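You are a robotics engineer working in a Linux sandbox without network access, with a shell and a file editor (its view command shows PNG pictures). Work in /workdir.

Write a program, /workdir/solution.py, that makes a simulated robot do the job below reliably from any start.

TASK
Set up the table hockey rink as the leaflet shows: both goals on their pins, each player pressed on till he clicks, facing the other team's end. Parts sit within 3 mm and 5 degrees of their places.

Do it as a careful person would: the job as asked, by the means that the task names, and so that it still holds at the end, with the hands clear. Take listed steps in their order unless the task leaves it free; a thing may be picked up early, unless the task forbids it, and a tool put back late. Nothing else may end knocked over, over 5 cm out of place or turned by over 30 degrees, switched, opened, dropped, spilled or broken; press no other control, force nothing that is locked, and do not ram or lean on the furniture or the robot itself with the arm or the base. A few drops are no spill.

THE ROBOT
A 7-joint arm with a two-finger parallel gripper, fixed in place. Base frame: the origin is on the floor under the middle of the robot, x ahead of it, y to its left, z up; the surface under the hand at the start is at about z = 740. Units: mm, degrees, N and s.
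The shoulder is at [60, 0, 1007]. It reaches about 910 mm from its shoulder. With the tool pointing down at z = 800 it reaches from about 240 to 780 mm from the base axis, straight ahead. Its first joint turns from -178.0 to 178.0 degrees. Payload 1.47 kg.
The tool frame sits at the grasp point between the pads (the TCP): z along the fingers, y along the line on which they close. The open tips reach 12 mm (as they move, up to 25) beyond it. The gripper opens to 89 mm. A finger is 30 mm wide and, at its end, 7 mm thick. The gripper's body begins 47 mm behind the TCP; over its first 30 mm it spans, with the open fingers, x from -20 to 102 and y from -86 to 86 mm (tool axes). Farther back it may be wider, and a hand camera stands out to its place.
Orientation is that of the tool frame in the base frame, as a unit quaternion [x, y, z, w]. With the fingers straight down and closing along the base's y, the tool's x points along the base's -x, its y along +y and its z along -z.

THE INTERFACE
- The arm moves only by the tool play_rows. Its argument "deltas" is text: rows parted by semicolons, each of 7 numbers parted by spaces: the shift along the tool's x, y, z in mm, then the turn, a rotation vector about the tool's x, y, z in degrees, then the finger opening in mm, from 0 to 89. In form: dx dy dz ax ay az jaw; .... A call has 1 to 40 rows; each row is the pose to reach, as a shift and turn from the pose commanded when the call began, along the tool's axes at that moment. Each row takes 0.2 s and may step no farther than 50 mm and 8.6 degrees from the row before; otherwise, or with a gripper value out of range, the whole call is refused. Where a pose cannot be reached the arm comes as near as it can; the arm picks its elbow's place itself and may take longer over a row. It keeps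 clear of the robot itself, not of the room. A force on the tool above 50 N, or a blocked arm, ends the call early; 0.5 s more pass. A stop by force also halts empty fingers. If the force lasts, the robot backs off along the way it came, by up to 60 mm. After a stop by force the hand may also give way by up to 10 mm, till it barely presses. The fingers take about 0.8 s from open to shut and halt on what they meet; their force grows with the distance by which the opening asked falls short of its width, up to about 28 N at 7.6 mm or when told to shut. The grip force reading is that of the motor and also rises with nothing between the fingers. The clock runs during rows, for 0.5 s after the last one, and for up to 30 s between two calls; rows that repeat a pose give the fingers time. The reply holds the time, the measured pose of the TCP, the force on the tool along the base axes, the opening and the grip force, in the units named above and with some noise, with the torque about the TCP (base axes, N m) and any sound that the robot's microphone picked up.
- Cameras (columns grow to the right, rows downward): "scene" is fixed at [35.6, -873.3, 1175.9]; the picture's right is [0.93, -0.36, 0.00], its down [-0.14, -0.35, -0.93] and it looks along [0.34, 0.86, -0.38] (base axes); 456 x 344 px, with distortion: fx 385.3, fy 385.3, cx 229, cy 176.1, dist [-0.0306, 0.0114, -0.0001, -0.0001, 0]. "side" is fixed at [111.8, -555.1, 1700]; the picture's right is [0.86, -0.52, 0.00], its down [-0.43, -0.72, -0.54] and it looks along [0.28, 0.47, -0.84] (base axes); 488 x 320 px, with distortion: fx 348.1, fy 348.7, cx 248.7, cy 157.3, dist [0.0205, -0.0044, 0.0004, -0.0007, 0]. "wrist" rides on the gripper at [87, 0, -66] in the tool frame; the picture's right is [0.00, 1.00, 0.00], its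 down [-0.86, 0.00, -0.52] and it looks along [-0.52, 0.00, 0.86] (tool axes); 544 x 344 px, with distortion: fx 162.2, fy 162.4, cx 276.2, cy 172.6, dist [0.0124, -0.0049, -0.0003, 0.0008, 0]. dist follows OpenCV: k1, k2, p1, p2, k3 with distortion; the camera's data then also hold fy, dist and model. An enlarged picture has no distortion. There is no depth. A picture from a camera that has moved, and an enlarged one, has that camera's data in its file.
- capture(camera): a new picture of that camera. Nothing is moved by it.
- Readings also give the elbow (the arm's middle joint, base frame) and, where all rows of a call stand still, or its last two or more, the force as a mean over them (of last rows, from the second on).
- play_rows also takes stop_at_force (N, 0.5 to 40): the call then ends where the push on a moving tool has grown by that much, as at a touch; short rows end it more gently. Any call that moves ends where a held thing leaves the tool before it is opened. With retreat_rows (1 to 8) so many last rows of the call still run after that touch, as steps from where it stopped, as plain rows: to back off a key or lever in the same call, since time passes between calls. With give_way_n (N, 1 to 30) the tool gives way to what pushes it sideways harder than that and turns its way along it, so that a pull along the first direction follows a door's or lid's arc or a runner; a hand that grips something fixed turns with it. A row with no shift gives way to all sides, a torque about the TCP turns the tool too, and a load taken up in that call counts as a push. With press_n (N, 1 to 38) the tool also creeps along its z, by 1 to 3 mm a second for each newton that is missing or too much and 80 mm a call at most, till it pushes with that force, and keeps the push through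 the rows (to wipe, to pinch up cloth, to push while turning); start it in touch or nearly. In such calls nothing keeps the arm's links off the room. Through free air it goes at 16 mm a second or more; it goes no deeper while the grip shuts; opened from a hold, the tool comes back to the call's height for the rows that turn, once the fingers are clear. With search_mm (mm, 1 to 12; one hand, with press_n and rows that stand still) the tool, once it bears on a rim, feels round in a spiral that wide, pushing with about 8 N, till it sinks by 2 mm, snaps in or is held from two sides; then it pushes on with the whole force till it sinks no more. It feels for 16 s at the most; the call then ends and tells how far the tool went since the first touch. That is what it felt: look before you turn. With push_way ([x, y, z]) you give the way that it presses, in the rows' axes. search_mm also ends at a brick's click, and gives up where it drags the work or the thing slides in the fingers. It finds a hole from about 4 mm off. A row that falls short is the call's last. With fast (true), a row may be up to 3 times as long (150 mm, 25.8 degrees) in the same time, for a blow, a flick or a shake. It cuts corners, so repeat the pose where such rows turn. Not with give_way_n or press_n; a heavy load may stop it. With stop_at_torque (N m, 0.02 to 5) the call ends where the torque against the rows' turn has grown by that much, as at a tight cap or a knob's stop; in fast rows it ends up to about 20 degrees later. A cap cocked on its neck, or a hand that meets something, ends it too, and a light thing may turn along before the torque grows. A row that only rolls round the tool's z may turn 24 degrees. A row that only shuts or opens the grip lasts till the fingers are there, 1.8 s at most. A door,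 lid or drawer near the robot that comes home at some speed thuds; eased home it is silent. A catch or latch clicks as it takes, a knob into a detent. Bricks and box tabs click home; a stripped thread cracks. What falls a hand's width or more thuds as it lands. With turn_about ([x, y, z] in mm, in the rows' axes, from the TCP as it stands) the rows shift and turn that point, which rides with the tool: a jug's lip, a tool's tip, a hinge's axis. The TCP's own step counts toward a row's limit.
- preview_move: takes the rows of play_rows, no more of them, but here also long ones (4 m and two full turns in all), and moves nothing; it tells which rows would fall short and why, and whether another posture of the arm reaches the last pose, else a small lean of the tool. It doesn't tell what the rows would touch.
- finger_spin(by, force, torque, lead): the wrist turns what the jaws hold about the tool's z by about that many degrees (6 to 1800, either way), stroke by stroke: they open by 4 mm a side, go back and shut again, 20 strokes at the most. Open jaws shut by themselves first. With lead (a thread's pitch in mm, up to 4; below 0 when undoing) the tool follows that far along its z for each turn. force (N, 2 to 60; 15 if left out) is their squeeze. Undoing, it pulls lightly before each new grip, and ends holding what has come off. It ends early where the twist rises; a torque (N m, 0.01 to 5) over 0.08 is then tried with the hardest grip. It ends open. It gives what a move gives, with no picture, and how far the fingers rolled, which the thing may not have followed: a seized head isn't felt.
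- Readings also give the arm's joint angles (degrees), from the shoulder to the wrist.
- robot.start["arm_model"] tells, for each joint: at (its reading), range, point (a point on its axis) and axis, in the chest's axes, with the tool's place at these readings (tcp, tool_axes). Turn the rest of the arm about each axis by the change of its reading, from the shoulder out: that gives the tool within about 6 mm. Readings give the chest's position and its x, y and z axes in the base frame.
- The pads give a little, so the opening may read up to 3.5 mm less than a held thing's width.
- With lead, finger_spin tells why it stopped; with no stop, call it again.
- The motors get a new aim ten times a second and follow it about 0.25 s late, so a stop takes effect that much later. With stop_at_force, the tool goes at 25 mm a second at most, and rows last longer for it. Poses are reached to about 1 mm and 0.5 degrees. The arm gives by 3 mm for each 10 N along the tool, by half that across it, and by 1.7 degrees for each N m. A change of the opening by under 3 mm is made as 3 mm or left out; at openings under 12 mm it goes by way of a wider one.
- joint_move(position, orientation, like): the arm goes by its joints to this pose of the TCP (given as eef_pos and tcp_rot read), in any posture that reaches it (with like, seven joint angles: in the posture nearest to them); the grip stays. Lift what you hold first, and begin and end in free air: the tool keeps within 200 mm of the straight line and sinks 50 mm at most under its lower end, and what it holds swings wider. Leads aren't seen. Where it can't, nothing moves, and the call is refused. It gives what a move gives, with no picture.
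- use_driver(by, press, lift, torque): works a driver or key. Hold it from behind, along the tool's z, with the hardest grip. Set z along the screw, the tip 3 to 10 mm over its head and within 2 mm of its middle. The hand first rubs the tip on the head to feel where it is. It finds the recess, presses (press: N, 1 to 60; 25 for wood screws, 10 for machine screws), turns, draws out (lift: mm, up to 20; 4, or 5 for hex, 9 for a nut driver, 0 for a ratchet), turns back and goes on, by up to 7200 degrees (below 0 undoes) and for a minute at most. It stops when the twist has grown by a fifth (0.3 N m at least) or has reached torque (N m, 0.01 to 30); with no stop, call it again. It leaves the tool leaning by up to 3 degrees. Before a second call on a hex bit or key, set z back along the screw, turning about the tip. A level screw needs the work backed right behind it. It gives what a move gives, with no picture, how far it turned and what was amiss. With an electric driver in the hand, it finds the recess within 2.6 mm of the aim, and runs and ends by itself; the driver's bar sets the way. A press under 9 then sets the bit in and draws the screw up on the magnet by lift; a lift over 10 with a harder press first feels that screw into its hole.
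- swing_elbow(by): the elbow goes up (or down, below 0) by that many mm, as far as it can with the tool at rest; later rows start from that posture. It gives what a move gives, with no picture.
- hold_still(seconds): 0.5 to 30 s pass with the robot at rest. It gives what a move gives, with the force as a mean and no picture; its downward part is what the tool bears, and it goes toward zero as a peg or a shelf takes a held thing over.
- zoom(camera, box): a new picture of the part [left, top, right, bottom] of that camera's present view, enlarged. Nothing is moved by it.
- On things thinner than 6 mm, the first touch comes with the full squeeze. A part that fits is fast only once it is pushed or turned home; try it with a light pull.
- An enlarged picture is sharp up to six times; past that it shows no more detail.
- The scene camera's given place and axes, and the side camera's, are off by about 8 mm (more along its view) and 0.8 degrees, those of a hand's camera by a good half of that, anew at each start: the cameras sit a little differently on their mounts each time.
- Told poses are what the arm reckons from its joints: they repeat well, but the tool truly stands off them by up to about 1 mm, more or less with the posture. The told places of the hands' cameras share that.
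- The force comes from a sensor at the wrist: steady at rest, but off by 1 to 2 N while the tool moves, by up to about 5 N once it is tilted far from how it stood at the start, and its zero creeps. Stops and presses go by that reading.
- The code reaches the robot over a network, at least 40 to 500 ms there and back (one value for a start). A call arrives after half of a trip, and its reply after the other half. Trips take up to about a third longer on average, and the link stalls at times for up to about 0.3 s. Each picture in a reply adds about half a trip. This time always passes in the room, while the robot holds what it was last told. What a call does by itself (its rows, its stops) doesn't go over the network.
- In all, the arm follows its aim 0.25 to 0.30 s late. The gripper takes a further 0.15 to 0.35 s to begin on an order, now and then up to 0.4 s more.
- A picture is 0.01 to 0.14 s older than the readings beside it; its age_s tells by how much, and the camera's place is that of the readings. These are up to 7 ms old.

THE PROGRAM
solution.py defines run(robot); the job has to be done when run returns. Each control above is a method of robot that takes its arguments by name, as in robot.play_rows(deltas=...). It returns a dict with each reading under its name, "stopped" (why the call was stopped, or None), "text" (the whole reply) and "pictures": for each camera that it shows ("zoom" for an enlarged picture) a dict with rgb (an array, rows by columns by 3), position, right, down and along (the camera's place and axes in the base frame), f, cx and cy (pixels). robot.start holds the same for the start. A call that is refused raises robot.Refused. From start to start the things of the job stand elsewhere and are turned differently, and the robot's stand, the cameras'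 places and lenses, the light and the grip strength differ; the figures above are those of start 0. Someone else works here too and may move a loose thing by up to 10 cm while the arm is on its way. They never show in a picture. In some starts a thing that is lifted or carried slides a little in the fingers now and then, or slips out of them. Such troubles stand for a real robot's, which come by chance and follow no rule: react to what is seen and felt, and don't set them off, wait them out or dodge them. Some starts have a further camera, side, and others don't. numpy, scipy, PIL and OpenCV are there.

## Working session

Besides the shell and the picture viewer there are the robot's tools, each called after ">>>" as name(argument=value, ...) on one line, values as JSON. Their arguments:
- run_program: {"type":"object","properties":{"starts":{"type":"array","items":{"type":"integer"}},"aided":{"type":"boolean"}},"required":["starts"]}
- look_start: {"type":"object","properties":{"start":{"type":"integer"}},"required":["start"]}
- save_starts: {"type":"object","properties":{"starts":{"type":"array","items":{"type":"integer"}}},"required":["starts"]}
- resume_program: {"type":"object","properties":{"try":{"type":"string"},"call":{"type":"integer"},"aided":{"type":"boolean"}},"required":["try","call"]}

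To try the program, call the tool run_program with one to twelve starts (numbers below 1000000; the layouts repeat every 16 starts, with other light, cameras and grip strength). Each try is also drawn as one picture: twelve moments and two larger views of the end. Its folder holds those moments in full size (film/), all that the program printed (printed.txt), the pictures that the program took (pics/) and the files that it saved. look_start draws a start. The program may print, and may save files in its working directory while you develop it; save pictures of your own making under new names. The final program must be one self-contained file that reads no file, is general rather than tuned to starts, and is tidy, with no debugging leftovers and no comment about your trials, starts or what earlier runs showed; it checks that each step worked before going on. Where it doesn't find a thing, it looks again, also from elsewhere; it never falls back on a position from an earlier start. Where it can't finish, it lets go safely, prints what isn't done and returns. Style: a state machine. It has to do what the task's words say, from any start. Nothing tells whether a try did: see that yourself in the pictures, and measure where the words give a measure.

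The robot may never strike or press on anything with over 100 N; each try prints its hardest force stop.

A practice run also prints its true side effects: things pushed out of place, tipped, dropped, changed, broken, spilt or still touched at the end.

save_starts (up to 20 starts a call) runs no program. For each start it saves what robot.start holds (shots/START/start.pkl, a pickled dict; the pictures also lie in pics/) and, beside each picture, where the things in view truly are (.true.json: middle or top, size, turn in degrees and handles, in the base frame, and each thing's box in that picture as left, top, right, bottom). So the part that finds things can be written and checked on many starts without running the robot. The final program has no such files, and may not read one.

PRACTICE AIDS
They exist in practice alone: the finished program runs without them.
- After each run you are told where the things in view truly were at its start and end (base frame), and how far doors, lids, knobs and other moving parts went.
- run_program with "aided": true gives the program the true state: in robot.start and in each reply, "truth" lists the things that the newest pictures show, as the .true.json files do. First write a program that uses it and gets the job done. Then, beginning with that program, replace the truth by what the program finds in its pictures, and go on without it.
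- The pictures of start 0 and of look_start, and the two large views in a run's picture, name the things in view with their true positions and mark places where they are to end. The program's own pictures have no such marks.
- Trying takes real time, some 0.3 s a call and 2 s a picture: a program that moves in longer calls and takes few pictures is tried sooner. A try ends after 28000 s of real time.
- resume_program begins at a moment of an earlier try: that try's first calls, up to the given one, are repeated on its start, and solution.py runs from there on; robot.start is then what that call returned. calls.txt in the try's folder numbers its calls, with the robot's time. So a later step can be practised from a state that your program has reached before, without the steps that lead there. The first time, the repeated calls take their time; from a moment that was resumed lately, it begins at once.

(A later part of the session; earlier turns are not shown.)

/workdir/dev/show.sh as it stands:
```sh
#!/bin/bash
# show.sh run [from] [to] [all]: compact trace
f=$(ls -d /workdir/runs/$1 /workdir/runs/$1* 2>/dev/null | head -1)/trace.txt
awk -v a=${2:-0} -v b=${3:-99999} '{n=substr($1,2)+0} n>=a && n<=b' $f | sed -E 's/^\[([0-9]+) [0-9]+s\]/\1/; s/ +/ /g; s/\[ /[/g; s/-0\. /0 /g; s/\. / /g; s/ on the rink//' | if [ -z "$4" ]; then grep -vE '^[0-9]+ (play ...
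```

>>> run_program(starts=[0,1,2,4,6,7,11,13])

```text
start 0: the program ran to its end; ended at 1311 s after 771 calls; force stops 0; side effects: none; picture: runs/019_start0/film.png
truly, at the start (base frame, mm): table hockey rink middle [453.0, 49.0, 767.0], turned -94.0 degrees; hockey goal middle [482.0, 432.0, 762.0], turned -12.0 degrees; hockey goal middle [243.0, -283.0, 762.0], turned 25.0 degrees; red hockey goalie middle [237.0, -145.0, 752.0], turned 65.0 degrees; red hockey skater middle [214.0, 176.0, 751.0], turned 79.0 degrees; red hockey skater middle [308.0, 451.0, 754.0], turned 137.0 degrees; red hockey skater middle [503.0, -413.0, 754.0], turned 160.0 degrees; blue hockey goalie middle [258.0, 115.0, 752.0], turned -124.0 degrees; blue hockey skater middle [365.0, -331.0, 751.0], turned 169.0 degrees; blue hockey skater middle [331.0, -393.0, 751.0], turned -77.0 degrees; blue hockey skater middle [340.0, 536.0, 751.0], turned 119.0 degrees
truly, at the end (base frame, mm): table hockey rink middle [453.0, 49.0, 767.0], turned -94.0 degrees; hockey goal middle [468.0, 244.0, 796.0], turned -94.0 degrees; hockey goal middle [439.0, -146.0, 796.0], turned 86.0 degrees; red hockey goalie middle [465.0, 203.0, 806.0], turned -96.0 degrees; red hockey skater middle [509.0, 123.0, 806.0], turned -94.0 degrees; red hockey skater middle [545.0, -50.0, 806.0], turned -94.0 degrees; red hockey skater middle [441.0, 78.0, 806.0], turned -94.0 degrees; blue hockey goalie middle [442.0, -105.0, 806.0], turned -93.0 degrees; blue hockey skater middle [398.0, -25.0, 806.0], turned -93.0 degrees; blue hockey skater middle [466.0, 20.0, 806.0], turned -94.0 degrees; blue hockey skater middle [362.0, 148.0, 806.0], turned -92.0 degrees; leaflet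 middle [769.0, 104.0, 873.0], turned -88.0 degrees
The rink is set up. setbacks 4

start 1: the program ran to its end; ended at 311 s after 157 calls; force stops 0; side effects: none; picture: runs/019_start1/film.png
truly, at the start (base frame, mm): table hockey rink middle [572.0, 12.0, 767.0], turned -93.0 degrees; hockey goal middle [702.0, 375.0, 762.0], turned 85.0 degrees; hockey goal middle [667.0, -360.0, 762.0], turned -163.0 degrees; red hockey goalie middle [604.0, -362.0, 752.0], turned 167.0 degrees; red hockey skater middle [376.0, 98.0, 754.0], turned -75.0 degrees; red hockey skater middle [377.0, 258.0, 754.0], turned -101.0 degrees; red hockey skater middle [371.0, -212.0, 754.0], turned -100.0 degrees; blue hockey goalie middle [458.0, 373.0, 752.0], turned -140.0 degrees; blue hockey skater middle [461.0, -377.0, 751.0], turned -41.0 degrees; blue hockey skater middle [360.0, -26.0, 751.0], turned 122.0 degrees; blue hockey skater middle [344.0, 447.0, 751.0], turned 31.0 degrees
truly, at the end (base frame, mm): table hockey rink middle [572.0, 12.0, 767.0], turned -93.0 degrees; hockey goal middle [561.0, -182.0, 796.0], turned 87.0 degrees; hockey goal middle [672.0, -320.0, 761.0], turned 96.0 degrees; red hockey goalie middle [604.0, -362.0, 752.0], turned 167.0 degrees; red hockey skater middle [376.0, 98.0, 754.0], turned -75.0 degrees; red hockey skater middle [377.0, 258.0, 754.0], turned -101.0 degrees; red hockey skater middle [371.0, -212.0, 754.0], turned -100.0 degrees; blue hockey goalie middle [458.0, 373.0, 752.0], turned -140.0 degrees; blue hockey skater middle [461.0, -377.0, 751.0], turned -41.0 degrees; blue hockey skater middle [360.0, -26.0, 751.0], turned 122.0 degrees; blue hockey skater middle [344.0, 447.0, 751.0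], turned 31.0 degrees; leaflet middle [882.0, -32.0, 873.0], turned -89.0 degrees
Not done: goal at (-180, 0) on the rink; red goalie at (-158, 0) on the rink; blue goalie at (158, -0) on the rink; red skater at (85, 98) on the rink setbacks 4

start 2: the program ran to its end; ended at 1441 s after 783 calls; force stops 0; side effects: none; picture: runs/019_start2/film.png
truly, at the start (base frame, mm): table hockey rink middle [536.0, 161.0, 767.0], turned -88.0 degrees; hockey goal middle [610.0, 663.0, 762.0], turned 7.0 degrees; hockey goal middle [726.0, -225.0, 762.0], turned 73.0 degrees; red hockey goalie middle [443.0, -188.0, 752.0], turned 53.0 degrees; red hockey skater middle [395.0, 635.0, 754.0], turned -152.0 degrees; red hockey skater middle [496.0, 637.0, 754.0], turned -44.0 degrees; red hockey skater middle [527.0, -221.0, 754.0], turned 169.0 degrees; blue hockey goalie middle [354.0, 491.0, 752.0], turned -96.0 degrees; blue hockey skater middle [340.0, 81.0, 751.0], turned -164.0 degrees; blue hockey skater middle [318.0, -29.0, 751.0], turned 122.0 degrees; blue hockey skater middle [373.0, 557.0, 751.0], turned 59.0 degrees
truly, at the end (base frame, mm): table hockey rink middle [536.0, 161.0, 767.0], turned -88.0 degrees; hockey goal middle [530.0, 356.0, 796.0], turned -89.0 degrees; hockey goal middle [542.0, -34.0, 796.0], turned 92.0 degrees; red hockey goalie middle [531.0, 316.0, 806.0], turned -90.0 degrees; red hockey skater middle [584.0, 241.0, 806.0], turned -88.0 degrees; red hockey skater middle [637.0, 72.0, 806.0], turned -88.0 degrees; red hockey skater middle [520.0, 189.0, 806.0], turned -89.0 degrees; blue hockey goalie middle [541.0, 7.0, 806.0], turned -88.0 degrees; blue hockey skater middle [56.0, 200.0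, 62.0], turned 168.0 degrees; blue hockey skater middle [435.0, 250.0, 806.0], turned -88.0 degrees; blue hockey skater middle [488.0, 82.0, 806.0], turned -89.0 degrees; leaflet middle [860.0, 219.0, 873.0], turned -92.0 degrees
Not done: blue skater at (35, 15) on the rink setbacks 5

start 4: the program ran to its end; ended at 1186 s after 694 calls; force stops 0; side effects: none; picture: runs/019_start4/film.png
truly, at the start (base frame, mm): table hockey rink middle [490.0, -44.0, 767.0], turned -89.0 degrees; hockey goal middle [473.0, 294.0, 762.0], turned -79.0 degrees; hockey goal middle [655.0, -447.0, 762.0], turned 81.0 degrees; red hockey goalie middle [306.0, -228.0, 752.0], turned -96.0 degrees; red hockey skater middle [287.0, 139.0, 754.0], turned -20.0 degrees; red hockey skater middle [285.0, 310.0, 754.0], turned -70.0 degrees; red hockey skater middle [379.0, -386.0, 754.0], turned -82.0 degrees; blue hockey goalie middle [405.0, 441.0, 752.0], turned -6.0 degrees; blue hockey skater middle [303.0, -311.0, 751.0], turned 108.0 degrees; blue hockey skater middle [504.0, -437.0, 751.0], turned 39.0 degrees; blue hockey skater middle [330.0, 416.0, 751.0], turned -105.0 degrees
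truly, at the end (base frame, mm): table hockey rink middle [490.0, -44.0, 767.0], turned -89.0 degrees; hockey goal middle [486.0, 151.0, 796.0], turned -89.0 degrees; hockey goal middle [495.0, -240.0, 796.0], turned 91.0 degrees; red hockey goalie middle [487.0, 110.0, 806.0], turned -87.0 degrees; red hockey skater middle [591.0, -134.0, 806.0], turned -88.0 degrees; red hockey skater middle [539.0, 35.0, 806.0], turned -88.0 degrees; red hockey skater middle [475.0, -17.0, 806.0], turned -89.0 degrees; blue hockey goalie middle [494.0, -199.0, 806.0], turned -89.0 degrees; blue hockey skater middle [390.0, 46.0, 806.0], turned -89.0 degrees; blue hockey skater middle [506.0, -72.0, 806.0], turned -88.0 degrees; blue hockey skater middle [442.0, -123.0, 806.0], turned -88.0 degrees; leaflet middle [805.0, -79.0, 873.0], turned -93.0 degrees
The rink is set up. setbacks 4

start 6: the program ran to its end; ended at 1304 s after 758 calls; force stops 2, the hardest at 55 N; side effects: none; picture: runs/019_start6/film.png
truly, at the start (base frame, mm): table hockey rink middle [392.0, 357.0, 767.0], turned -45.0 degrees; hockey goal middle [329.0, 771.0, 762.0], turned -48.0 degrees; hockey goal middle [737.0, 164.0, 762.0], turned 109.0 degrees; red hockey goalie middle [570.0, 17.0, 752.0], turned 6.0 degrees; red hockey skater middle [90.0, 586.0, 754.0], turned -165.0 degrees; red hockey skater middle [143.0, 682.0, 754.0], turned 6.0 degrees; red hockey skater middle [654.0, 104.0, 754.0], turned 66.0 degrees; blue hockey goalie middle [162.0, 332.0, 752.0], turned -128.0 degrees; blue hockey skater middle [466.0, 19.0, 751.0], turned -34.0 degrees; blue hockey skater middle [621.0, 33.0, 751.0], turned 134.0 degrees; blue hockey skater middle [-2.0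, 490.0, 751.0], turned 131.0 degrees; leaflet middle [639.0, 595.0, 873.0], turned -47.0 degrees
truly, at the end (base frame, mm): table hockey rink middle [394.0, 361.0, 767.0], turned -46.0 degrees; hockey goal middle [531.0, 222.0, 796.0], turned 134.0 degrees; hockey goal middle [257.0, 501.0, 796.0], turned -46.0 degrees; red hockey goalie middle [286.0, 472.0, 806.0], turned -47.0 degrees; red hockey skater middle [364.0, 371.0, 806.0], turned -46.0 degrees; red hockey skater middle [375.0, 452.0, 806.0], turned -45.0 degrees; red hockey skater middle [528.0, 364.0, 806.0], turned -45.0 degrees; blue hockey goalie middle [502.0, 251.0, 806.0], turned -45.0 degrees; blue hockey skater middle [259.0, 358.0, 806.0], turned -45.0 degrees; blue hockey skater middle [424.0, 352.0, 806.0], turned -45.0 degrees; blue hockey skater middle [412.0, 271.0, 806.0], turned -45.0 degrees; leaflet middle [639.0, 595.0, 873.0], turned -47.0 degrees
The rink is set up. setbacks 10

start 7: the program ran to its end; ended at 1357 s after 784 calls; force stops 0; side effects: none; picture: runs/019_start7/film.png
truly, at the start (base frame, mm): table hockey rink middle [397.0, 401.0, 767.0], turned -47.0 degrees; hockey goal middle [54.0, 572.0, 762.0], turned -96.0 degrees; hockey goal middle [692.0, 183.0, 762.0], turned -52.0 degrees; red hockey goalie middle [424.0, 88.0, 752.0], turned 162.0 degrees; red hockey skater middle [-23.0, 644.0, 754.0], turned 96.0 degrees; red hockey skater middle [-61.0, 561.0, 754.0], turned 134.0 degrees; red hockey skater middle [505.0, -12.0, 754.0], turned -17.0 degrees; blue hockey goalie middle [194.0, 675.0, 752.0], turned -70.0 degrees; blue hockey skater middle [606.0, -68.0, 751.0], turned -131.0 degrees; blue hockey skater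 middle [602.0, 42.0, 751.0], turned 157.0 degrees; blue hockey skater middle [151.0, 631.0, 751.0], turned -48.0 degrees
truly, at the end (base frame, mm): table hockey rink middle [397.0, 401.0, 767.0], turned -47.0 degrees; hockey goal middle [263.0, 544.0, 796.0], turned -47.0 degrees; hockey goal middle [531.0, 259.0, 796.0], turned 133.0 degrees; red hockey goalie middle [291.0, 514.0, 806.0], turned -48.0 degrees; red hockey skater middle [532.0, 401.0, 806.0], turned -46.0 degrees; red hockey skater middle [367.0, 411.0, 806.0], turned -47.0 degrees; red hockey skater middle [380.0, 492.0, 806.0], turned -47.0 degrees; blue hockey goalie middle [502.0, 288.0, 806.0], turned -46.0 degrees; blue hockey skater middle [414.0, 310.0, 806.0], turned -47.0 degrees; blue hockey skater middle [262.0, 401.0, 806.0], turned -47.0 degrees; blue hockey skater middle [427.0, 391.0, 806.0], turned -47.0 degrees; leaflet middle [627.0, 615.0, 873.0], turned -42.0 degrees
The rink is set up. setbacks 3

start 11: the program ran to its end; ended at 351 s after 186 calls; force stops 0; side effects: none; picture: runs/019_start11/film.png
truly, at the start (base frame, mm): table hockey rink middle [509.0, -72.0, 767.0], turned -90.0 degrees; hockey goal middle [776.0, 236.0, 762.0], turned 152.0 degrees; hockey goal middle [595.0, -440.0, 762.0], turned 19.0 degrees; red hockey goalie middle [373.0, -520.0, 752.0], turned 118.0 degrees; red hockey skater middle [665.0, 306.0, 754.0], turned 167.0 degrees; red hockey skater middle [337.0, 295.0, 754.0], turned -90.0 degrees; red hockey skater middle [298.0, -255.0, 754.0], turned -102.0 degrees; blue hockey goalie middle [299.0, 218.0, 752.0], turned 62.0 degrees; blue hockey skater middle [473.0, -445.0, 751.0], turned 75.0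 degrees; blue hockey skater middle [317.0, -359.0, 751.0], turned -16.0 degrees; blue hockey skater middle [569.0, 425.0, 751.0], turned 130.0 degrees
truly, at the end (base frame, mm): table hockey rink middle [509.0, -72.0, 767.0], turned -90.0 degrees; hockey goal middle [504.0, 125.0, 799.0], turned -90.0 degrees; hockey goal middle [509.0, -267.0, 796.0], turned 90.0 degrees; red hockey goalie middle [373.0, -520.0, 752.0], turned 118.0 degrees; red hockey skater middle [665.0, 306.0, 754.0], turned 167.0 degrees; red hockey skater middle [337.0, 295.0, 754.0], turned -90.0 degrees; red hockey skater middle [298.0, -255.0, 754.0], turned -102.0 degrees; blue hockey goalie middle [299.0, 218.0, 752.0], turned 62.0 degrees; blue hockey skater middle [473.0, -445.0, 751.0], turned 75.0 degrees; blue hockey skater middle [317.0, -359.0, 751.0], turned -16.0 degrees; blue hockey skater middle [569.0, 425.0, 751.0], turned 130.0 degrees; leaflet middle [798.0, -45.0, 873.0], turned -84.0 degrees
Not done: goal at (-180, 0) on the rink; red goalie at (-158, 0) on the rink; blue goalie at (158, -0) on the rink; red skater at (85, 98) on the rink setbacks 1

start 13: the program ran to its end; ended at 1509 s after 735 calls; force stops 0; side effects: none; picture: runs/019_start13/film.png
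truly, at the start (base frame, mm): table hockey rink middle [530.0, 25.0, 767.0], turned -90.0 degrees; hockey goal middle [467.0, 397.0, 762.0], turned -54.0 degrees; hockey goal middle [555.0, -341.0, 762.0], turned -124.0 degrees; red hockey goalie middle [346.0, -208.0, 752.0], turned 151.0 degrees; red hockey skater middle [351.0, 480.0, 754.0], turned 96.0 degrees; red hockey skater middle [322.0, 344.0, 754.0], turned -1.0 degrees; red hockey skater middle [380.0, -427.0, 751.0], turned 167.0 degrees; blue hockey goalie middle [564.0, 504.0, 752.0], turned 58.0 degrees; blue hockey skater middle [458.0, -317.0, 751.0], turned -120.0 degrees; blue hockey skater middle [457.0, -386.0, 751.0], turned -86.0 degrees; blue hockey skater middle [809.0, 224.0, 751.0], turned -91.0 degrees
truly, at the end (base frame, mm): table hockey rink middle [530.0, 25.0, 767.0], turned -90.0 degrees; hockey goal middle [530.0, 220.0, 796.0], turned -90.0 degrees; hockey goal middle [530.0, -170.0, 796.0], turned 90.0 degrees; red hockey goalie middle [530.0, 180.0, 806.0], turned -91.0 degrees; red hockey skater middle [515.0, 53.0, 806.0], turned -89.0 degrees; red hockey skater middle [628.0, -67.0, 806.0], turned -90.0 degrees; red hockey skater middle [580.0, 103.0, 806.0], turned -90.0 degrees; blue hockey goalie middle [530.0, -129.0, 806.0], turned -90.0 degrees; blue hockey skater middle [432.0, 117.0, 806.0], turned -88.0 degrees; blue hockey skater middle [480.0, -53.0, 806.0], turned -89.0 degrees; blue hockey skater middle [545.0, -3.0, 806.0], turned -89.0 degrees; leaflet middle [872.0, -76.0, 873.0], turned -96.0 degrees
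The rink is set up. setbacks 4
```

```bash
cd /workdir && grep -h 'FORCED' runs/019*/trace.txt | wc -l; dev/show.sh 019_start1 60 160 | grep -vE 'fit aim|fit_rink|PRINT' | cut -c1-190 | head -60; echo; dev/show.sh 019_start11 88 186 | grep -vE 'fit aim|fit_rink|PRINT' | cut -c1-190 | head -60
```

```text
23
63 trial lift -0.1
65 load 0.77 [-0.2 0 0.1 0 -0.6 -0.5] w 37.5
65 == set_down
69 load 0.75 [-0.8 0.4 0.2 -3.5 -1.8 1.2] w 37.5
72 play_ [489.8 -19.7 817.8] w 37.5 F [-0.2 0.1 0.9] q [-17, 5, 11, 141, 22, 31, 80] TOUCH 
74 == choose
74 == approach goal at (180, -0) seat tw168 lean0 op89 c0.0
77 look_again True [-1.2 1.2 0 0 0.3 -0.2]
78 scan 10 loose []
78 == take goal at (180, -0) seat tw168 lean0 op89 c0.0
82 trial lift -0.4
84 load 0.86 [0.2 1.1 -0.2 0.1 -0.7 0.4] w 65.9
84 == carry_to_pins
87 load 0.9 [-0.5 -1 0 -0.9 0.2 -0.6] w 65.9
87 == seat
89 load 0.82 [0.3 0.2 0.3 0.7 0 0.5] w 65.9
89 aim [0.5 0.4 0 0 0 0 ] held [-0.5 -0.1 23.3 0.8 -0.1 -0.6]
91 play_ [562.1 -187.4 818.7] w 65.9 F [-0.2 -0.2 0.7] q [-24, 24, 4, 112, -1, 45, -108] TOUCH 
91 == press_in_grip
99 == inspect
100 fit inspect [-0.4 -0.2 -0.6 -0.1 0 0.2] 0.86
100 == choose
100 == approach goal at (-180, 0) bring nearer tw36 lean0 op52 c8.0
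102 look_again True [0 -0.3 -0.7 1.2 0.6 0 ]
103 scan 9 loose []
103 == take goal at (-180, 0) bring nearer tw37 lean0 op52 c8.0
108 SETBACK in take the fingers are empty
108 == recover
113 identify [669.8 -324.1 755 ] goal [673 -347.4 765.6] up[-0.07, 0.05, -1.0] x[0.1, -0.99, -0.05] s0.45 o1067 OK 1.6s
113 scan 9 loose []
113 == choose
113 == approach goal at (-180, 0) bring nearer tw-145 lean0 op48 c8.0
115 look_again False [0 0 0 0 0 0.]
118 identify [667.8 -326 755 ] goal [671.6 -341.7 763.3] up[0.0, -0.0, 1.0] x[-0.09, 1.0, 0.0] s0.41 o1604 OK 1.5s
118 scan 9 loose []
118 == choose
118 == approach goal at (-180, 0) seat tw125 lean0 op89 c0.0
120 look_again False [0 0 0 0 0 0.]
123 identify [667.9 -325.9 755 ] goal [673.6 -341.3 763.3] up[0.0, -0.0, 1.0] x[-0.06, 1.0, 0.0] s0.36 o1604 NO 1.5s
123 scan 8 loose []
123 == choose
125 identify [667.9 -325 755 ] goal [674.9 -341.8 763.3] up[0.0, 0.0, 1.0] x[-0.09, 1.0, -0.0] s0.47 o1589 OK 1.5s
125 scan 9 loose []
125 == approach goal at (-180, 0) seat tw-55 lean0 op89 c1.0
127 look_again False [0 0 0 0 0 0.]
130 identify [668.2 -325.2 755 ] goal [671.6 -341.1 763.3] up[0.0, -0.0, 1.0] x[-0.08, 1.0, 0.0] s0.37 o1647 NO 1.5s
131 identify [675.1 -362.1 755 ] goal [673.4 -339.4 761.8] up[-0.0, 0.06, -1.0] x[-0.09, 0.99, 0.06] s0.72 o1646 OK 1.5s
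131 scan 9 loose []
131 == choose
131 SETBACK in choose no goal can be taken
131 == recover
135 scan 9 loose []
135 == choose
135 == approach goal at (-180, 0) bring nearer tw34 lean0 op52 c8.0
137 look_again True [-0.6 0.1 -0.2 1.5 0.1 -0.2]
138 scan 9 loose []
138 == take goal at (-180, 0) bring nearer tw35 lean0 op52 c8.0
141 SETBACK in take the fingers are empty
141 == recover
146 identify [668.8 -304.5 755 ] goal [671 -328 766.1] up[-0.09, 0.04, -1.0] x[0.1, -0.99, -0.05] s0.48 o1065 OK 1.5s

90 identify [588.4 -37.2 788.7] goal [565.4 -39.4 810.4] up[-0.04, 1.0, -0.06] x[0.98, 0.05, 0.21] s0.39 o668 NO 1.5s
91 identify [542.8 17.8 788.7] goal [548.6 -17.2 798.7] up[-0.78, -0.58, 0.23] x[-0.19, -0.14, -0.97] s0.66 o1553 OK 1.6s
91 scan 9 loose [[77.0, -562.0, 754.0]]
91 == choose
91 == approach goal at (-180, 0) bring nearer tw-44 lean0 op72 c9.0
93 look_again True [0 -2.6 4.3 0 -8.5 -2.4]
94 scan 9 loose [[77.0, -562.0, 754.0]]
96 look_again False [0 0 0 0 0 0.]
100 identify [541.9 14.9 788.7] goal [548.5 -17.3 799.2] up[-0.78, -0.57, 0.25] x[-0.21, -0.15, -0.97] s0.70 o1635 OK 1.6s
100 scan 9 loose [[77.0, -562.0, 754.0]]
100 == choose
100 == approach goal at (-180, 0) bring nearer tw-44 lean0 op72 c9.0
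102 look_again True [0.2 -2.9 3.4 0.1 -7 -1.7]
103 scan 9 loose [[77.0, -562.0, 754.0]]
105 look_again False [0 0 0 0 0 0.]
109 identify [542.4 14.8 788.7] goal [555.8 -14.2 797 ] up[0.0, 0.0, 1.0] x[0.8, 0.6, -0.0] s0.49 o1316 OK 1.6s
110 identify [534.1 -37.6 788.7] goal [547.4 -41.4 797 ] up[-0.0, -0.0, 1.0] x[0.57, 0.82, 0.0] s0.33 o598 NO 1.5s
110 scan 9 loose [[77.0, -562.0, 754.0]]
110 == choose
110 == approach goal at (-180, 0) bring nearer tw-84 lean60 op72 c15.9
112 look_again False [0 0 0 0 0 0.]
115 identify [541.7 14.8 788.7] goal [557.2 -13.8 797 ] up[0.0, 0.0, 1.0] x[0.81, 0.59, -0.0] s0.43 o1325 OK 1.5s
115 scan 9 loose [[77.0, -562.0, 754.0]]
115 == choose
115 == approach goal at (-180, 0) bring nearer tw-85 lean60 op72 c15.9
117 look_again True [0 0 0 0 0 0.]
118 scan 9 loose [[77.0, -562.0, 754.0], [592.0, -76.0, 789.0]]
118 == take goal at (-180, 0) bring nearer tw-85 lean60 op72 c15.9
122 trial lift -0.2
124 load 0.11 [0 0 0 0 0 0.] w 9.6
124 == set_down
128 load 0.17 [0 0 0 0 0 0.] w 9.6
130 play_ [589.3 98.3 837.8] w 9.6 F [0.1 -0.1 0 ] q [4, 49, 38, 90, -72, 103, 146] TOUCH 
132 == choose
132 == approach goal at (-180, 0) seat tw-2 lean0 op89 c0.0
135 look_again False [0 0 0 0 0 0.]
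138 identify [643 93 788.7] goal [611.5 82.1 796.9] up[0.0, -0.0, 1.0] x[0.02, 1.0, 0.0] s0.39 o1732 NO 1.6s
139 identify [571.2 85.9 788.7] goal [606 82.3 796.9] up[-0.0, 0.0, 1.0] x[0.04, 1.0, -0.0] s0.50 o1431 OK 1.5s
139 scan 9 loose [[77.0, -562.0, 754.0], [592.0, -76.0, 789.0]]
139 == choose
139 == approach goal at (-180, 0) seat tw80 lean0 op89 c0.0
141 look_again False [0 0 0 0 0 0.]
144 identify [640.6 91.9 788.7] goal [612.1 84.3 797 ] up[0.0, -0.0, 1.0] x[0.02, 1.0, 0.0] s0.62 o1761 OK 1.5s
144 scan 9 loose [[77.0, -562.0, 754.0], [592.0, -76.0, 789.0]]
144 == choose
144 == approach goal at (-180, 0) seat tw-99 lean0 op89 c1.0
146 look_again False [0 0 0 0 0 0.]
149 identify [639.6 92.6 788.7] goal [609.1 84.5 797 ] up[-0.0, -0.0, 1.0] x[0.01, 1.0, 0.0] s0.66 o1776 OK 1.5s
149 scan 9 loose [[77.0, -562.0, 754.0], [592.0, -76.0, 789.0]]
149 == choose
149 == approach goal at (-180, 0) seat tw81 lean0 op89 c0.0
151 look_again True [0 0 0 0 0 0.]
152 scan 9 loose [[77.0, -562.0, 754.0], [592.0, -76.0, 789.0], [630.0, 18.0, 789.0]]
152 == take goal at (-180, 0) seat tw81 lean0 op89 c0.0
156 trial lift -0.4
158 load 0.45 [1.5 -1.5 27.8 -4.3 -16.9 11.4] w 74.4
158 == carry_to_pins
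163 load 0.71 [11.4 0.6 -2.7 1.6 -19.2 1.5] w 74.4
163 == seat
165 load 0.76 [1.1 1.6 -1.3 1.3 -0.6 1 ] w 74.4
```

```bash
cd /workdir && grep -hE 'FORCED|SETBACK|STOP|PRINT.*set$' runs/019_start6/trace.txt | cut -c1-200; echo; grep -hE 'FORCED|SETBACK|STOP' runs/019_start2/trace.txt | cut -c1-200
```

```text
[52 91s] FORCED drop goal [584.6 207.3 876.3]
[54 96s] SETBACK in carry_to_pins the part has slipped out
[76 140s]     play_ [333.6 442.9 837.7] w 75.8 F [ 0.1 -0.2  0. ] q [20, 68, 21, 71, 48, 107, -136] STOP stopped in row 6: the arm was blocked (hand on something outside); the commanded pose is now th
[77 142s] SETBACK in set_down the hand touched something
[83 149s] SETBACK in set_down the arm fell short
[90 164s]     play_ [507.6 316.8 839.3] w 75.8 F [ 0.3 -0.4 -0.3] q [78, 68, -27, 74, -49, 99, 136] STOP stopped in row 7: the arm was blocked (hand on something outside); the commanded pose is now th
[91 166s] SETBACK in set_down the hand touched something
[98 181s]     play_ [508.2 290.2 832. ] w 75.8 F [-0.3 -0.1  0. ] q [-13, 37, 22, 127, 100, 71, -164] STOP stopped in row 6: the force on the tool passed its limit at 55 N (the readings are from after
[99 183s] SETBACK in set_down the hand touched something
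[110 203s]     play_ [457.5 278.1 835. ] w 75.8 F [-0.4 -0.4 -0.2] q [73, 36, -8, 129, -93, 86, 167] STOP stopped in row 6: the arm was blocked; the commanded pose is now the measured one ['the wrist 
[111 205s] SETBACK in set_down the hand touched something
[117 218s]     play_ [439.2 389.7 832.9] w 75.8 F [-0.3  0.4  0.1] q [0, 37, 24, 132, 116, 72, -174] STOP stopped in row 6: the force on the tool passed its limit at 50 N (the readings are from after 
[118 220s] SETBACK in set_down the hand touched something
[121 225s] FORCED drop goal [308.  405.4 852. ]
[123 229s] SETBACK in set_down the part has slipped out
[139 260s] FORCED drop goal [385.5 404.  850.5]
[141 264s] SETBACK in set_down the part has slipped out
[191 347s] PRINT goal at (-180, 0) on the rink: set
[219 399s] FORCED drop goal [453.1 205.6 861.9]
[221 404s] SETBACK in carry_to_pins the part has slipped out
[252 457s] PRINT goal at (180, -0) on the rink: set
[313 556s] PRINT blue goalie at (158, -0) on the rink: set
[397 694s] PRINT red goalie at (-158, 0) on the rink: set
[451 781s] PRINT red skater at (85, 98) on the rink: set
[521 894s] PRINT red skater at (-35, -15) on the rink: set
[582 1001s] PRINT red skater at (-85, 50) on the rink: set
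[631 1091s] PRINT blue skater at (-85, -98) on the rink: set
[683 1178s] PRINT blue skater at (35, 15) on the rink: set
[754 1297s] PRINT blue skater at (85, -50) on the rink: set

[406 718s] FORCED drop red skater [500.1 345.  920.6]
[408 722s] SETBACK in set_down the part has slipped out
[513 915s] FORCED drop blue skater [385.5  80.8 885.7]
[515 919s] SETBACK in set_down the part has slipped out
[687 1234s] SETBACK in choose no blue skater is to be seen
[731 1331s] SETBACK in choose no blue skater is to be seen
[778 1431s] SETBACK in choose no blue skater is to be seen
```

```bash
cd /workdir; wc -l src/*; cat dev/build.sh; cat src/00_head* src/10_geometry* src/20_shapes* src/25_kit*
```

```text
   13 src/00_head.py
   69 src/10_geometry.py
  130 src/20_shapes.py
  113 src/25_kit.py
  187 src/30_view.py
  119 src/35_search.py
  220 src/40_arm.py
  134 src/45_eye.py
  140 src/50_world.py
  204 src/60_plan.py
  506 src/70_job.py
 1835 total
#!/bin/bash
# usage: build.sh [survey|full|final]
cd /workdir; cat src/[0-9]*.py > dev/lib.py
case "$1" in
 final) python3 -c "
import glob
open('solution.py','w').write('\n\n\n'.join(open(f).read().strip('\n') for f in sorted(glob.glob('src/[0-9]*.py')))+'\n')";;
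 survey|full|stress|drop) (cat dev/lib.py; echo "STAGE='$1'"; cat dev/trace.py) > solution.py;;
esac
"""Sets up a table hockey rink: goals, goalies, red skaters, blue skaters, in the leaflet's order."""

import contextlib
import copy
import itertools
from dataclasses import dataclass
from functools import partial

import cv2
import numpy as np
from scipy.spatial import ConvexHull, cKDTree
from scipy.spatial.transform import Rotation

# ---------------------------------------------------------------- rigid transforms

EX, EY, EZ = np.eye(3)


def unit(v):
    v = np.asarray(v, float)
    return v / np.linalg.norm(v)


def wrap(angle):
    return (angle + 180.0) % 360.0 - 180.0


def heading(v):
    return np.degrees(np.arctan2(v[1], v[0]))


def angle_between(a, b):
    return np.degrees(np.arccos(np.clip(unit(a) @ unit(b), -1.0, 1.0)))


def shift(*offset):
    pose = np.eye(4)
    pose[:3, 3] = np.hstack(offset)
    return pose


def turn(axis, degrees=1.0):
    pose = np.eye(4)
    pose[:3, :3] = Rotation.from_rotvec(np.radians(degrees) * np.asarray(axis, float)).as_matrix()
    return pose


def from_steps(steps):
    """Pose from a shift in mm and a rotation vector in degrees."""
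    return shift(steps[:3]) @ turn(steps[3:6])


def to_steps(pose):
    return np.r_[pose[:3, 3], Rotation.from_matrix(pose[:3, :3]).as_rotvec(degrees=True)]


def inverse(pose):
    result = np.eye(4)
    result[:3, :3] = pose[:3, :3].T
    result[:3, 3] = -pose[:3, :3].T @ pose[:3, 3]
    return result


def apply(pose, points):
    return np.asarray(points, float) @ pose[:3, :3].T + pose[:3, 3]


def at(pose, position):
    """The same orientation at another position."""
    result = pose.copy()
    result[:3, 3] = position
    return result


def raised(pose, by):
    return shift(0, 0, by) @ pose


def ramp(value, zero, one):
    return np.clip((value - zero) / (one - zero), 0.0, 1.0)


# ---------------------------------------------------------------- shapes

RED, BLUE, BLACK, WHITE, STICK, CREASE, SKIN, NET, BACKGROUND = range(9)


def block(centre, size, pitch=0.0, bevel=0.0):
    """Corners of a box with bevelled edges that leans forward by pitch."""
    signs = np.array(list(itertools.product((-1, 1), repeat=3)))
    half = np.asarray(size, float) / 2
    corners = np.vstack([signs * (half - bevel * (1 - axis)) for axis in np.eye(3)]) if bevel else signs * half
    return apply(shift(centre) @ turn(EY, pitch), corners)


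def rod(start, end, radius, sides=12):
    start, end = np.asarray(start, float), np.asarray(end, float)
    along = unit(end - start)
    first = unit(np.cross(along, EY if abs(along[1]) < 0.9 else EX))
    angles = 2 * np.pi * (np.arange(sides) + 0.5) / sides
    ring = radius * (np.outer(np.cos(angles), first) + np.outer(np.sin(angles), np.cross(along, first)))
    return np.vstack([start + ring, end + ring])


def ball(centre, radius, count=90):
    k = np.arange(count) + 0.5
    height, angle = 1 - 2 * k / count, np.pi * (1 + 5 ** 0.5) * k
    across = np.sqrt(1 - height ** 2)
    return centre + radius * np.column_stack([across * np.cos(angle), across * np.sin(angle), height])


def segment(start, end, spacing=6.0):
    return np.linspace(start, end, int(np.linalg.norm(np.subtract(end, start)) / spacing) + 2)


class Shape:
    """A rigid thing made of coloured convex solids, each given as (colour, corners)."""

    def __init__(self, solids):
        self.solids = solids
        self.colours = np.array([colour for colour, _ in solids])
        self.corners = np.vstack([corners for _, corners in solids])
        self.first_corner = np.cumsum([0] + [len(corners) for _, corners in solids[:-1]])
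        self.centres = np.array([corners.mean(0) for _, corners in solids])
        self.box = np.array([self.corners.min(0), self.corners.max(0)])
        self.middle = self.box.mean(0)
        planes = [np.unique(ConvexHull(corners).equations.round(5), axis=0) for _, corners in solids]
        self.planes = np.vstack(planes).astype(np.float32)
        self.first_plane = np.cumsum([0] + [len(p) for p in planes[:-1]])

    def filling(self, spacing):
        """Points of a grid that lie in the shape or just on it."""
        axes = [np.linspace(low, high, int((high - low) / spacing) + 2) for low, high in self.box.T]
        grid = np.stack(np.meshgrid(*axes), -1).reshape(-1, 3).astype(np.float32)
        outside = np.maximum.reduceat(grid @ self.planes[:, :3].T + self.planes[:, 3], self.first_plane, axis=1)
        return grid[outside.min(1) < 0.35 * spacing]

    def depths(self, eye, targets):
        """Where each ray from eye (0) through a target (1) enters each solid; inf if it misses."""
        slope = (targets - eye).astype(np.float32) @ self.planes[:, :3].T
        crossing = -(self.planes[:, :3] @ eye.astype(np.float32) + self.planes[:, 3]) / (slope + 1e-9)
        enter = np.maximum.reduceat(np.where(slope < 0, crossing, -np.inf), self.first_plane, axis=1)
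        leave = np.minimum.reduceat(np.where(slope >= 0, crossing, np.inf), self.first_plane, axis=1)
        return np.where((enter < leave) & (leave > 0), enter, np.inf)

    def edges(self, in_camera, spacing=1.2):
        """Visible outline points, a step outward from each, and the colours inside and outside.

        A net gives none: its mesh repeats itself and would mislead a fit."""
        eye = inverse(in_camera)[:3, 3]
        points, outward, owner = [], [], []
        for index, (_, corners) in enumerate(self.solids):
            seen = apply(in_camera, corners)
            if seen[:, 2].min() < 5:
                return np.zeros((0, 3)), np.zeros((0, 3)), np.zeros(0, int), np.zeros(0, int)
            flat = seen[:, :2] / seen[:, 2:] * seen[:, 2].mean()
            hull = cv2.convexHull(flat.astype(np.float32), returnPoints=False)[:, 0]
            following = np.roll(hull, -1)
            lengths = np.linalg.norm(flat[following] - flat[hull], axis=1)
            ends = np.cumsum(lengths)
            marks = np.arange(spacing / 2, ends[-1], spacing)
            side = np.searchsorted(ends, marks)
            a, b = corners[hull[side]], corners[following[side]]
            normal = np.cross(b - a, a - eye)
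            points.append(b + (a - b) * ((ends[side] - marks) / lengths[side])[:, None])
            outward.append(normal / np.linalg.norm(normal, axis=1, keepdims=True))
            owner.append(np.full(len(marks), index))
        points, outward, owner = np.vstack(points), np.vstack(outward), np.concatenate(owner)
        inside = self.depths(eye, points - 0.15 * outward)
        keep = (inside.argmin(1) == owner) & np.isfinite(inside.min(1))
        points, outward, inner = points[keep], outward[keep], self.colours[owner[keep]]
        outside = self.depths(eye, points + 0.6 * outward)
        outer = np.where(np.isfinite(outside.min(1)), self.colours[outside.argmin(1)], BACKGROUND)
        keep = (inner != outer) & (inner != NET)
        return points[keep], outward[keep], inner[keep], outer[keep]


class Markings:
    """Flat convex patches (colour, outline) in the plane z = 0; later ones cover earlier ones."""

    def __init__(self, patches, spacing=2.5):
        self.patches = patches
        self.middle = np.zeros(3)
        points, outward, colours = [], [], []
        for index, (colour, outline) in enumerate(patches):
            covers = [other.astype(np.float32) for _, other in patches[index + 1:]]
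            for a, b in zip(outline, np.roll(outline, -1, axis=0)):
                count = max(1, round(np.linalg.norm(b - a) / spacing))
                for point in a + np.outer((np.arange(count) + 0.5) / count, b - a):
                    if all(cv2.pointPolygonTest(cover, tuple(point), True) < -2 for cover in covers):
                        points.append(np.r_[point, 0])
                        outward.append(unit([b[1] - a[1], a[0] - b[0], 0]))
                        colours.append(colour)
        self.points, self.outward, self.colours = np.array(points), np.array(outward), np.array(colours)

    def edges(self, in_camera):
        keep = apply(in_camera, self.points)[:, 2] > 20
        along = np.cross(EZ, self.outward[keep])
        normal = np.cross(along, inverse(in_camera)[:3, 3] - self.points[keep])
        normal /= np.linalg.norm(normal, axis=1, keepdims=True)
        return self.points[keep], normal, self.colours[keep], np.full(keep.sum(), BACKGROUND)


def disc(x, y, radius, sides=24):
    angles = 2 * np.pi * np.arange(sides) / sides
    return np.column_stack([x + radius * np.cos(angles), y + radius * np.sin(angles)])


def strip(x0, x1, y0, y1):
    return np.array([(x0, y0), (x1, y0), (x1, y1), (x0, y1)], float)


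# ---------------------------------------------------------------- the kit (mm; x is the way a part faces)

ICE_HEIGHT, BOARD_HEIGHT, PIN_HEIGHT = 34.3, 19.7, 15.0
RINK_HALF, ICE_HALF, CORNER_CUT = np.array([240.0, 135.0]), np.array([235.0, 130.0]), 30.0
GOAL_LINE, POST_SPREAD, GOALIE_LINE = 180.0, 32.0, 158.0
RED_SKATER_PINS = ((85.0, 98.0), (-85.0, 50.0), (-35.0, -15.0))
RED_SKATER_GROOVES = ((0.0, 190.0), (-150.0, -30.0), (-90.0, -12.0))
RED_PINS = RED_SKATER_PINS + ((-GOALIE_LINE, 0.0),)
SIDES = ((1, RED), (-1, BLUE))
PLAYER_HEIGHT = 63.0
LEAFLET_WIDTH, LEAFLET_LENGTH, LEAFLET_LEAN = 420.0, 297.0, 27.0


def rink_markings():
    """The print on the ice; red defends the end at negative x."""
    lines, tops = [(RED, strip(-2, 2, -120, 120))], []
    for side, team in SIDES:
        lines += [(CREASE, side * disc(-177.5, 0, 37, 48)), (BLUE, side * strip(60, 64, -120, 120)),
                  (RED, side * strip(-GOAL_LINE - 1.15, -GOAL_LINE + 1.15, -120, 120))]
        tops.append((BLACK, side * strip(-GOALIE_LINE - 1.9, -GOALIE_LINE + 1.9, -22, 22)))
        for (_, y), (x0, x1) in zip(RED_SKATER_PINS, RED_SKATER_GROOVES):
            tops.append((BLACK, side * strip(x0, x1, y - 1.9, y + 1.9)))
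        tops += [(team, side * disc(x, y, 8)) for x, y in RED_PINS]
        tops += [(BLACK, side * disc(-GOAL_LINE, y, 5.1, 12)) for y in (POST_SPREAD, -POST_SPREAD)]
    return Markings(lines + tops)


def rink_handles():
    return [(team, rod((-side * 241, side * y, -17), (-side * 291, side * y, -17), 6.5))
            for side, team in SIDES for y in (98, 50, 0, -50)]


def rink_obstacles():
    """Points on the boards, the handles and the pins."""
    points = []
    for x, y in itertools.product((-1, 1), repeat=2):
        sign = np.array([x, y])
        for a, b in ((RINK_HALF * (0, 1), RINK_HALF), (RINK_HALF * (1, 0), RINK_HALF)):
            points += [segment((*sign * a, z), (*sign * b, z)) for z in (BOARD_HEIGHT, 6, -8, -22)]
        rim = (ICE_HALF * (0, 1), ICE_HALF - (CORNER_CUT, 0), ICE_HALF - (0, CORNER_CUT), ICE_HALF * (1, 0))
        for a, b in zip(rim, rim[1:]):
            points += [segment((*sign * a, z), (*sign * b, z)) for z in (BOARD_HEIGHT, 7)]
    for _, corners in rink_handles():
        points += [segment(a, b) for a, b in zip(corners[:12:2], corners[12::2])]
    for (side, _), (x, y) in itertools.product(SIDES, RED_PINS + ((-GOAL_LINE, POST_SPREAD), (-GOAL_LINE, -POST_SPREAD))):
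        points += [np.c_[side * disc(x, y, radius, 4), np.full(4, z)] for radius, z in ((5, 2), (2, 8), (2, PIN_HEIGHT))]
    return np.vstack(points)


def player_shape(team, goalie):
    solids = [(BLACK, rod((0, 0, 0), (0, 0, 3.7), 10.8, 20)), (BLACK, rod((0, 0, 3), (0, 0, 18), 6.1)),
              (BLACK, block((0, 0, 22.6), (12.2, 17.4, 11.1), bevel=1.7)),
              (team, block((-0.2, 0, 38.7), (12.9, 19.2, 21.2), bevel=2.2)),
              (WHITE, block((-0.2, 0, 32.3), (14.7, 20.8, 3), bevel=0.8)),
              (WHITE if goalie else team, ball((0.1, 0, 56.6), 6.5)), (SKIN, ball((1.9, 0, 54.7), 6.1, 40))]
    for shoulder, elbow, wrist in (((0, -9.5, 45.9), (5.6, -9.6, 38.6), (11, -3, 29.7)),
                                   ((0, 9.6, 45.8), (5.5, 9.7, 37.9), (11.1, 3.3, 35.7))):
        solids += [(team, rod(shoulder, elbow, 2.9, 8)), (team, rod(elbow, wrist, 2.9, 8))]
    if goalie:
        solids += [(WHITE, block((8.9, y, 14.8), (5.9, 8.9, 21.4), bevel=1.2)) for y in (-5.1, 5.1)]
        solids += [(STICK, rod((11.1, 4, 38.5), (16.6, -7.6, 5.9), 1.3, 6)),
                   (STICK, block((16.9, 1.4, 4.5), (2.2, 20.8, 6.3)))]
    else:
        for y in (-5.4, 5.4):
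            solids += [(team, rod((0, y, 3), (0, y, 18), 3.6, 10)), (WHITE, rod((0, y, 9.4), (0, y, 11.5), 4, 10))]
        solids += [(STICK, rod((11, 4, 38.6), (24.5, -8.2, 2.7), 1.3, 6)),
                   (STICK, block((24, -0.9, 3.5), (2.2, 15.8, 4.5)))]
    return Shape(solids)


def goal_shape():
    solids = [(RED, rod((0, -POST_SPREAD, 41.4), (0, POST_SPREAD, 41.4), 3.1)),
              (RED, block((-34, 0, 1.6), (2.8, 66, 3))),
              (NET, block((-19, 0, 41.8), (30.4, 64.6, 1.2))), (NET, block((-33.6, 0, 22.7), (1.2, 64.6, 39.4)))]
    for y in (-POST_SPREAD, POST_SPREAD):
        solids += [(RED, rod((0, y, 10), (0, y, 44), 3.5)), (RED, rod((0, y, 0.3), (0, y, 14.4), 5)),
                   (RED, block((-17, y, 1.6), (34, 2.8, 3))), (NET, block((-19.2, 0.99 * y, 22.7), (30, 1.2, 39.4)))]
    return Shape(solids)


class Kind:
    """A sort of part, with the ways it can lie, where it is held, and where the TCP is to seat it."""

    def __init__(self, name, colour, shape, attitudes, waist, crown):
        self.name, self.colour, self.shape, self.attitudes = name, colour, shape, attitudes
        self.waist, self.crown = np.array(waist, float), np.array(crown, float)
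        self.is_goal = name == "goal"
        self.filling = shape.filling(4.5)


def make_kinds():
    player_attitudes = [np.eye(4)] + [turn(EY, 90) @ turn(EZ, roll) for roll in range(0, 360, 45)]
    goal_attitudes = [turn(EY, a) for a in (0, 90, 180, 270)] + [turn(EX, a) for a in (90, 270)]
    kinds = [Kind("goal", RED, goal_shape(), goal_attitudes, (-19, 0, 32), (-20, 0, 42))]
    for (team, colour), role in itertools.product((("red", RED), ("blue", BLUE)), ("goalie", "skater")):
        shape = player_shape(colour, role == "goalie")
        kinds.append(Kind(f"{team} {role}", colour, shape, player_attitudes, (2, 0, 45), (2, 0, 55)))
    return {kind.name: kind for kind in kinds}


def leaflet_steps():
    """The leaflet's steps in order, each a list of (kind, pose on the rink)."""
    ends = {"red": np.eye(4), "blue": turn(EZ, 180)}
    steps = [[(KINDS["goal"], end @ shift(-GOAL_LINE, 0, 0)) for end in ends.values()],
             [(KINDS[f"{team} goalie"], end @ shift(-GOALIE_LINE, 0, 0)) for team, end in ends.items()]]
    return steps + [[(KINDS[f"{team} skater"], end @ shift(x, y, 0)) for x, y in RED_SKATER_PINS]
                    for team, end in ends.items()]


KINDS = make_kinds()
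MARKINGS = rink_markings()
HANDLES = rink_handles()
RINK_OBSTACLES = rink_obstacles()
```

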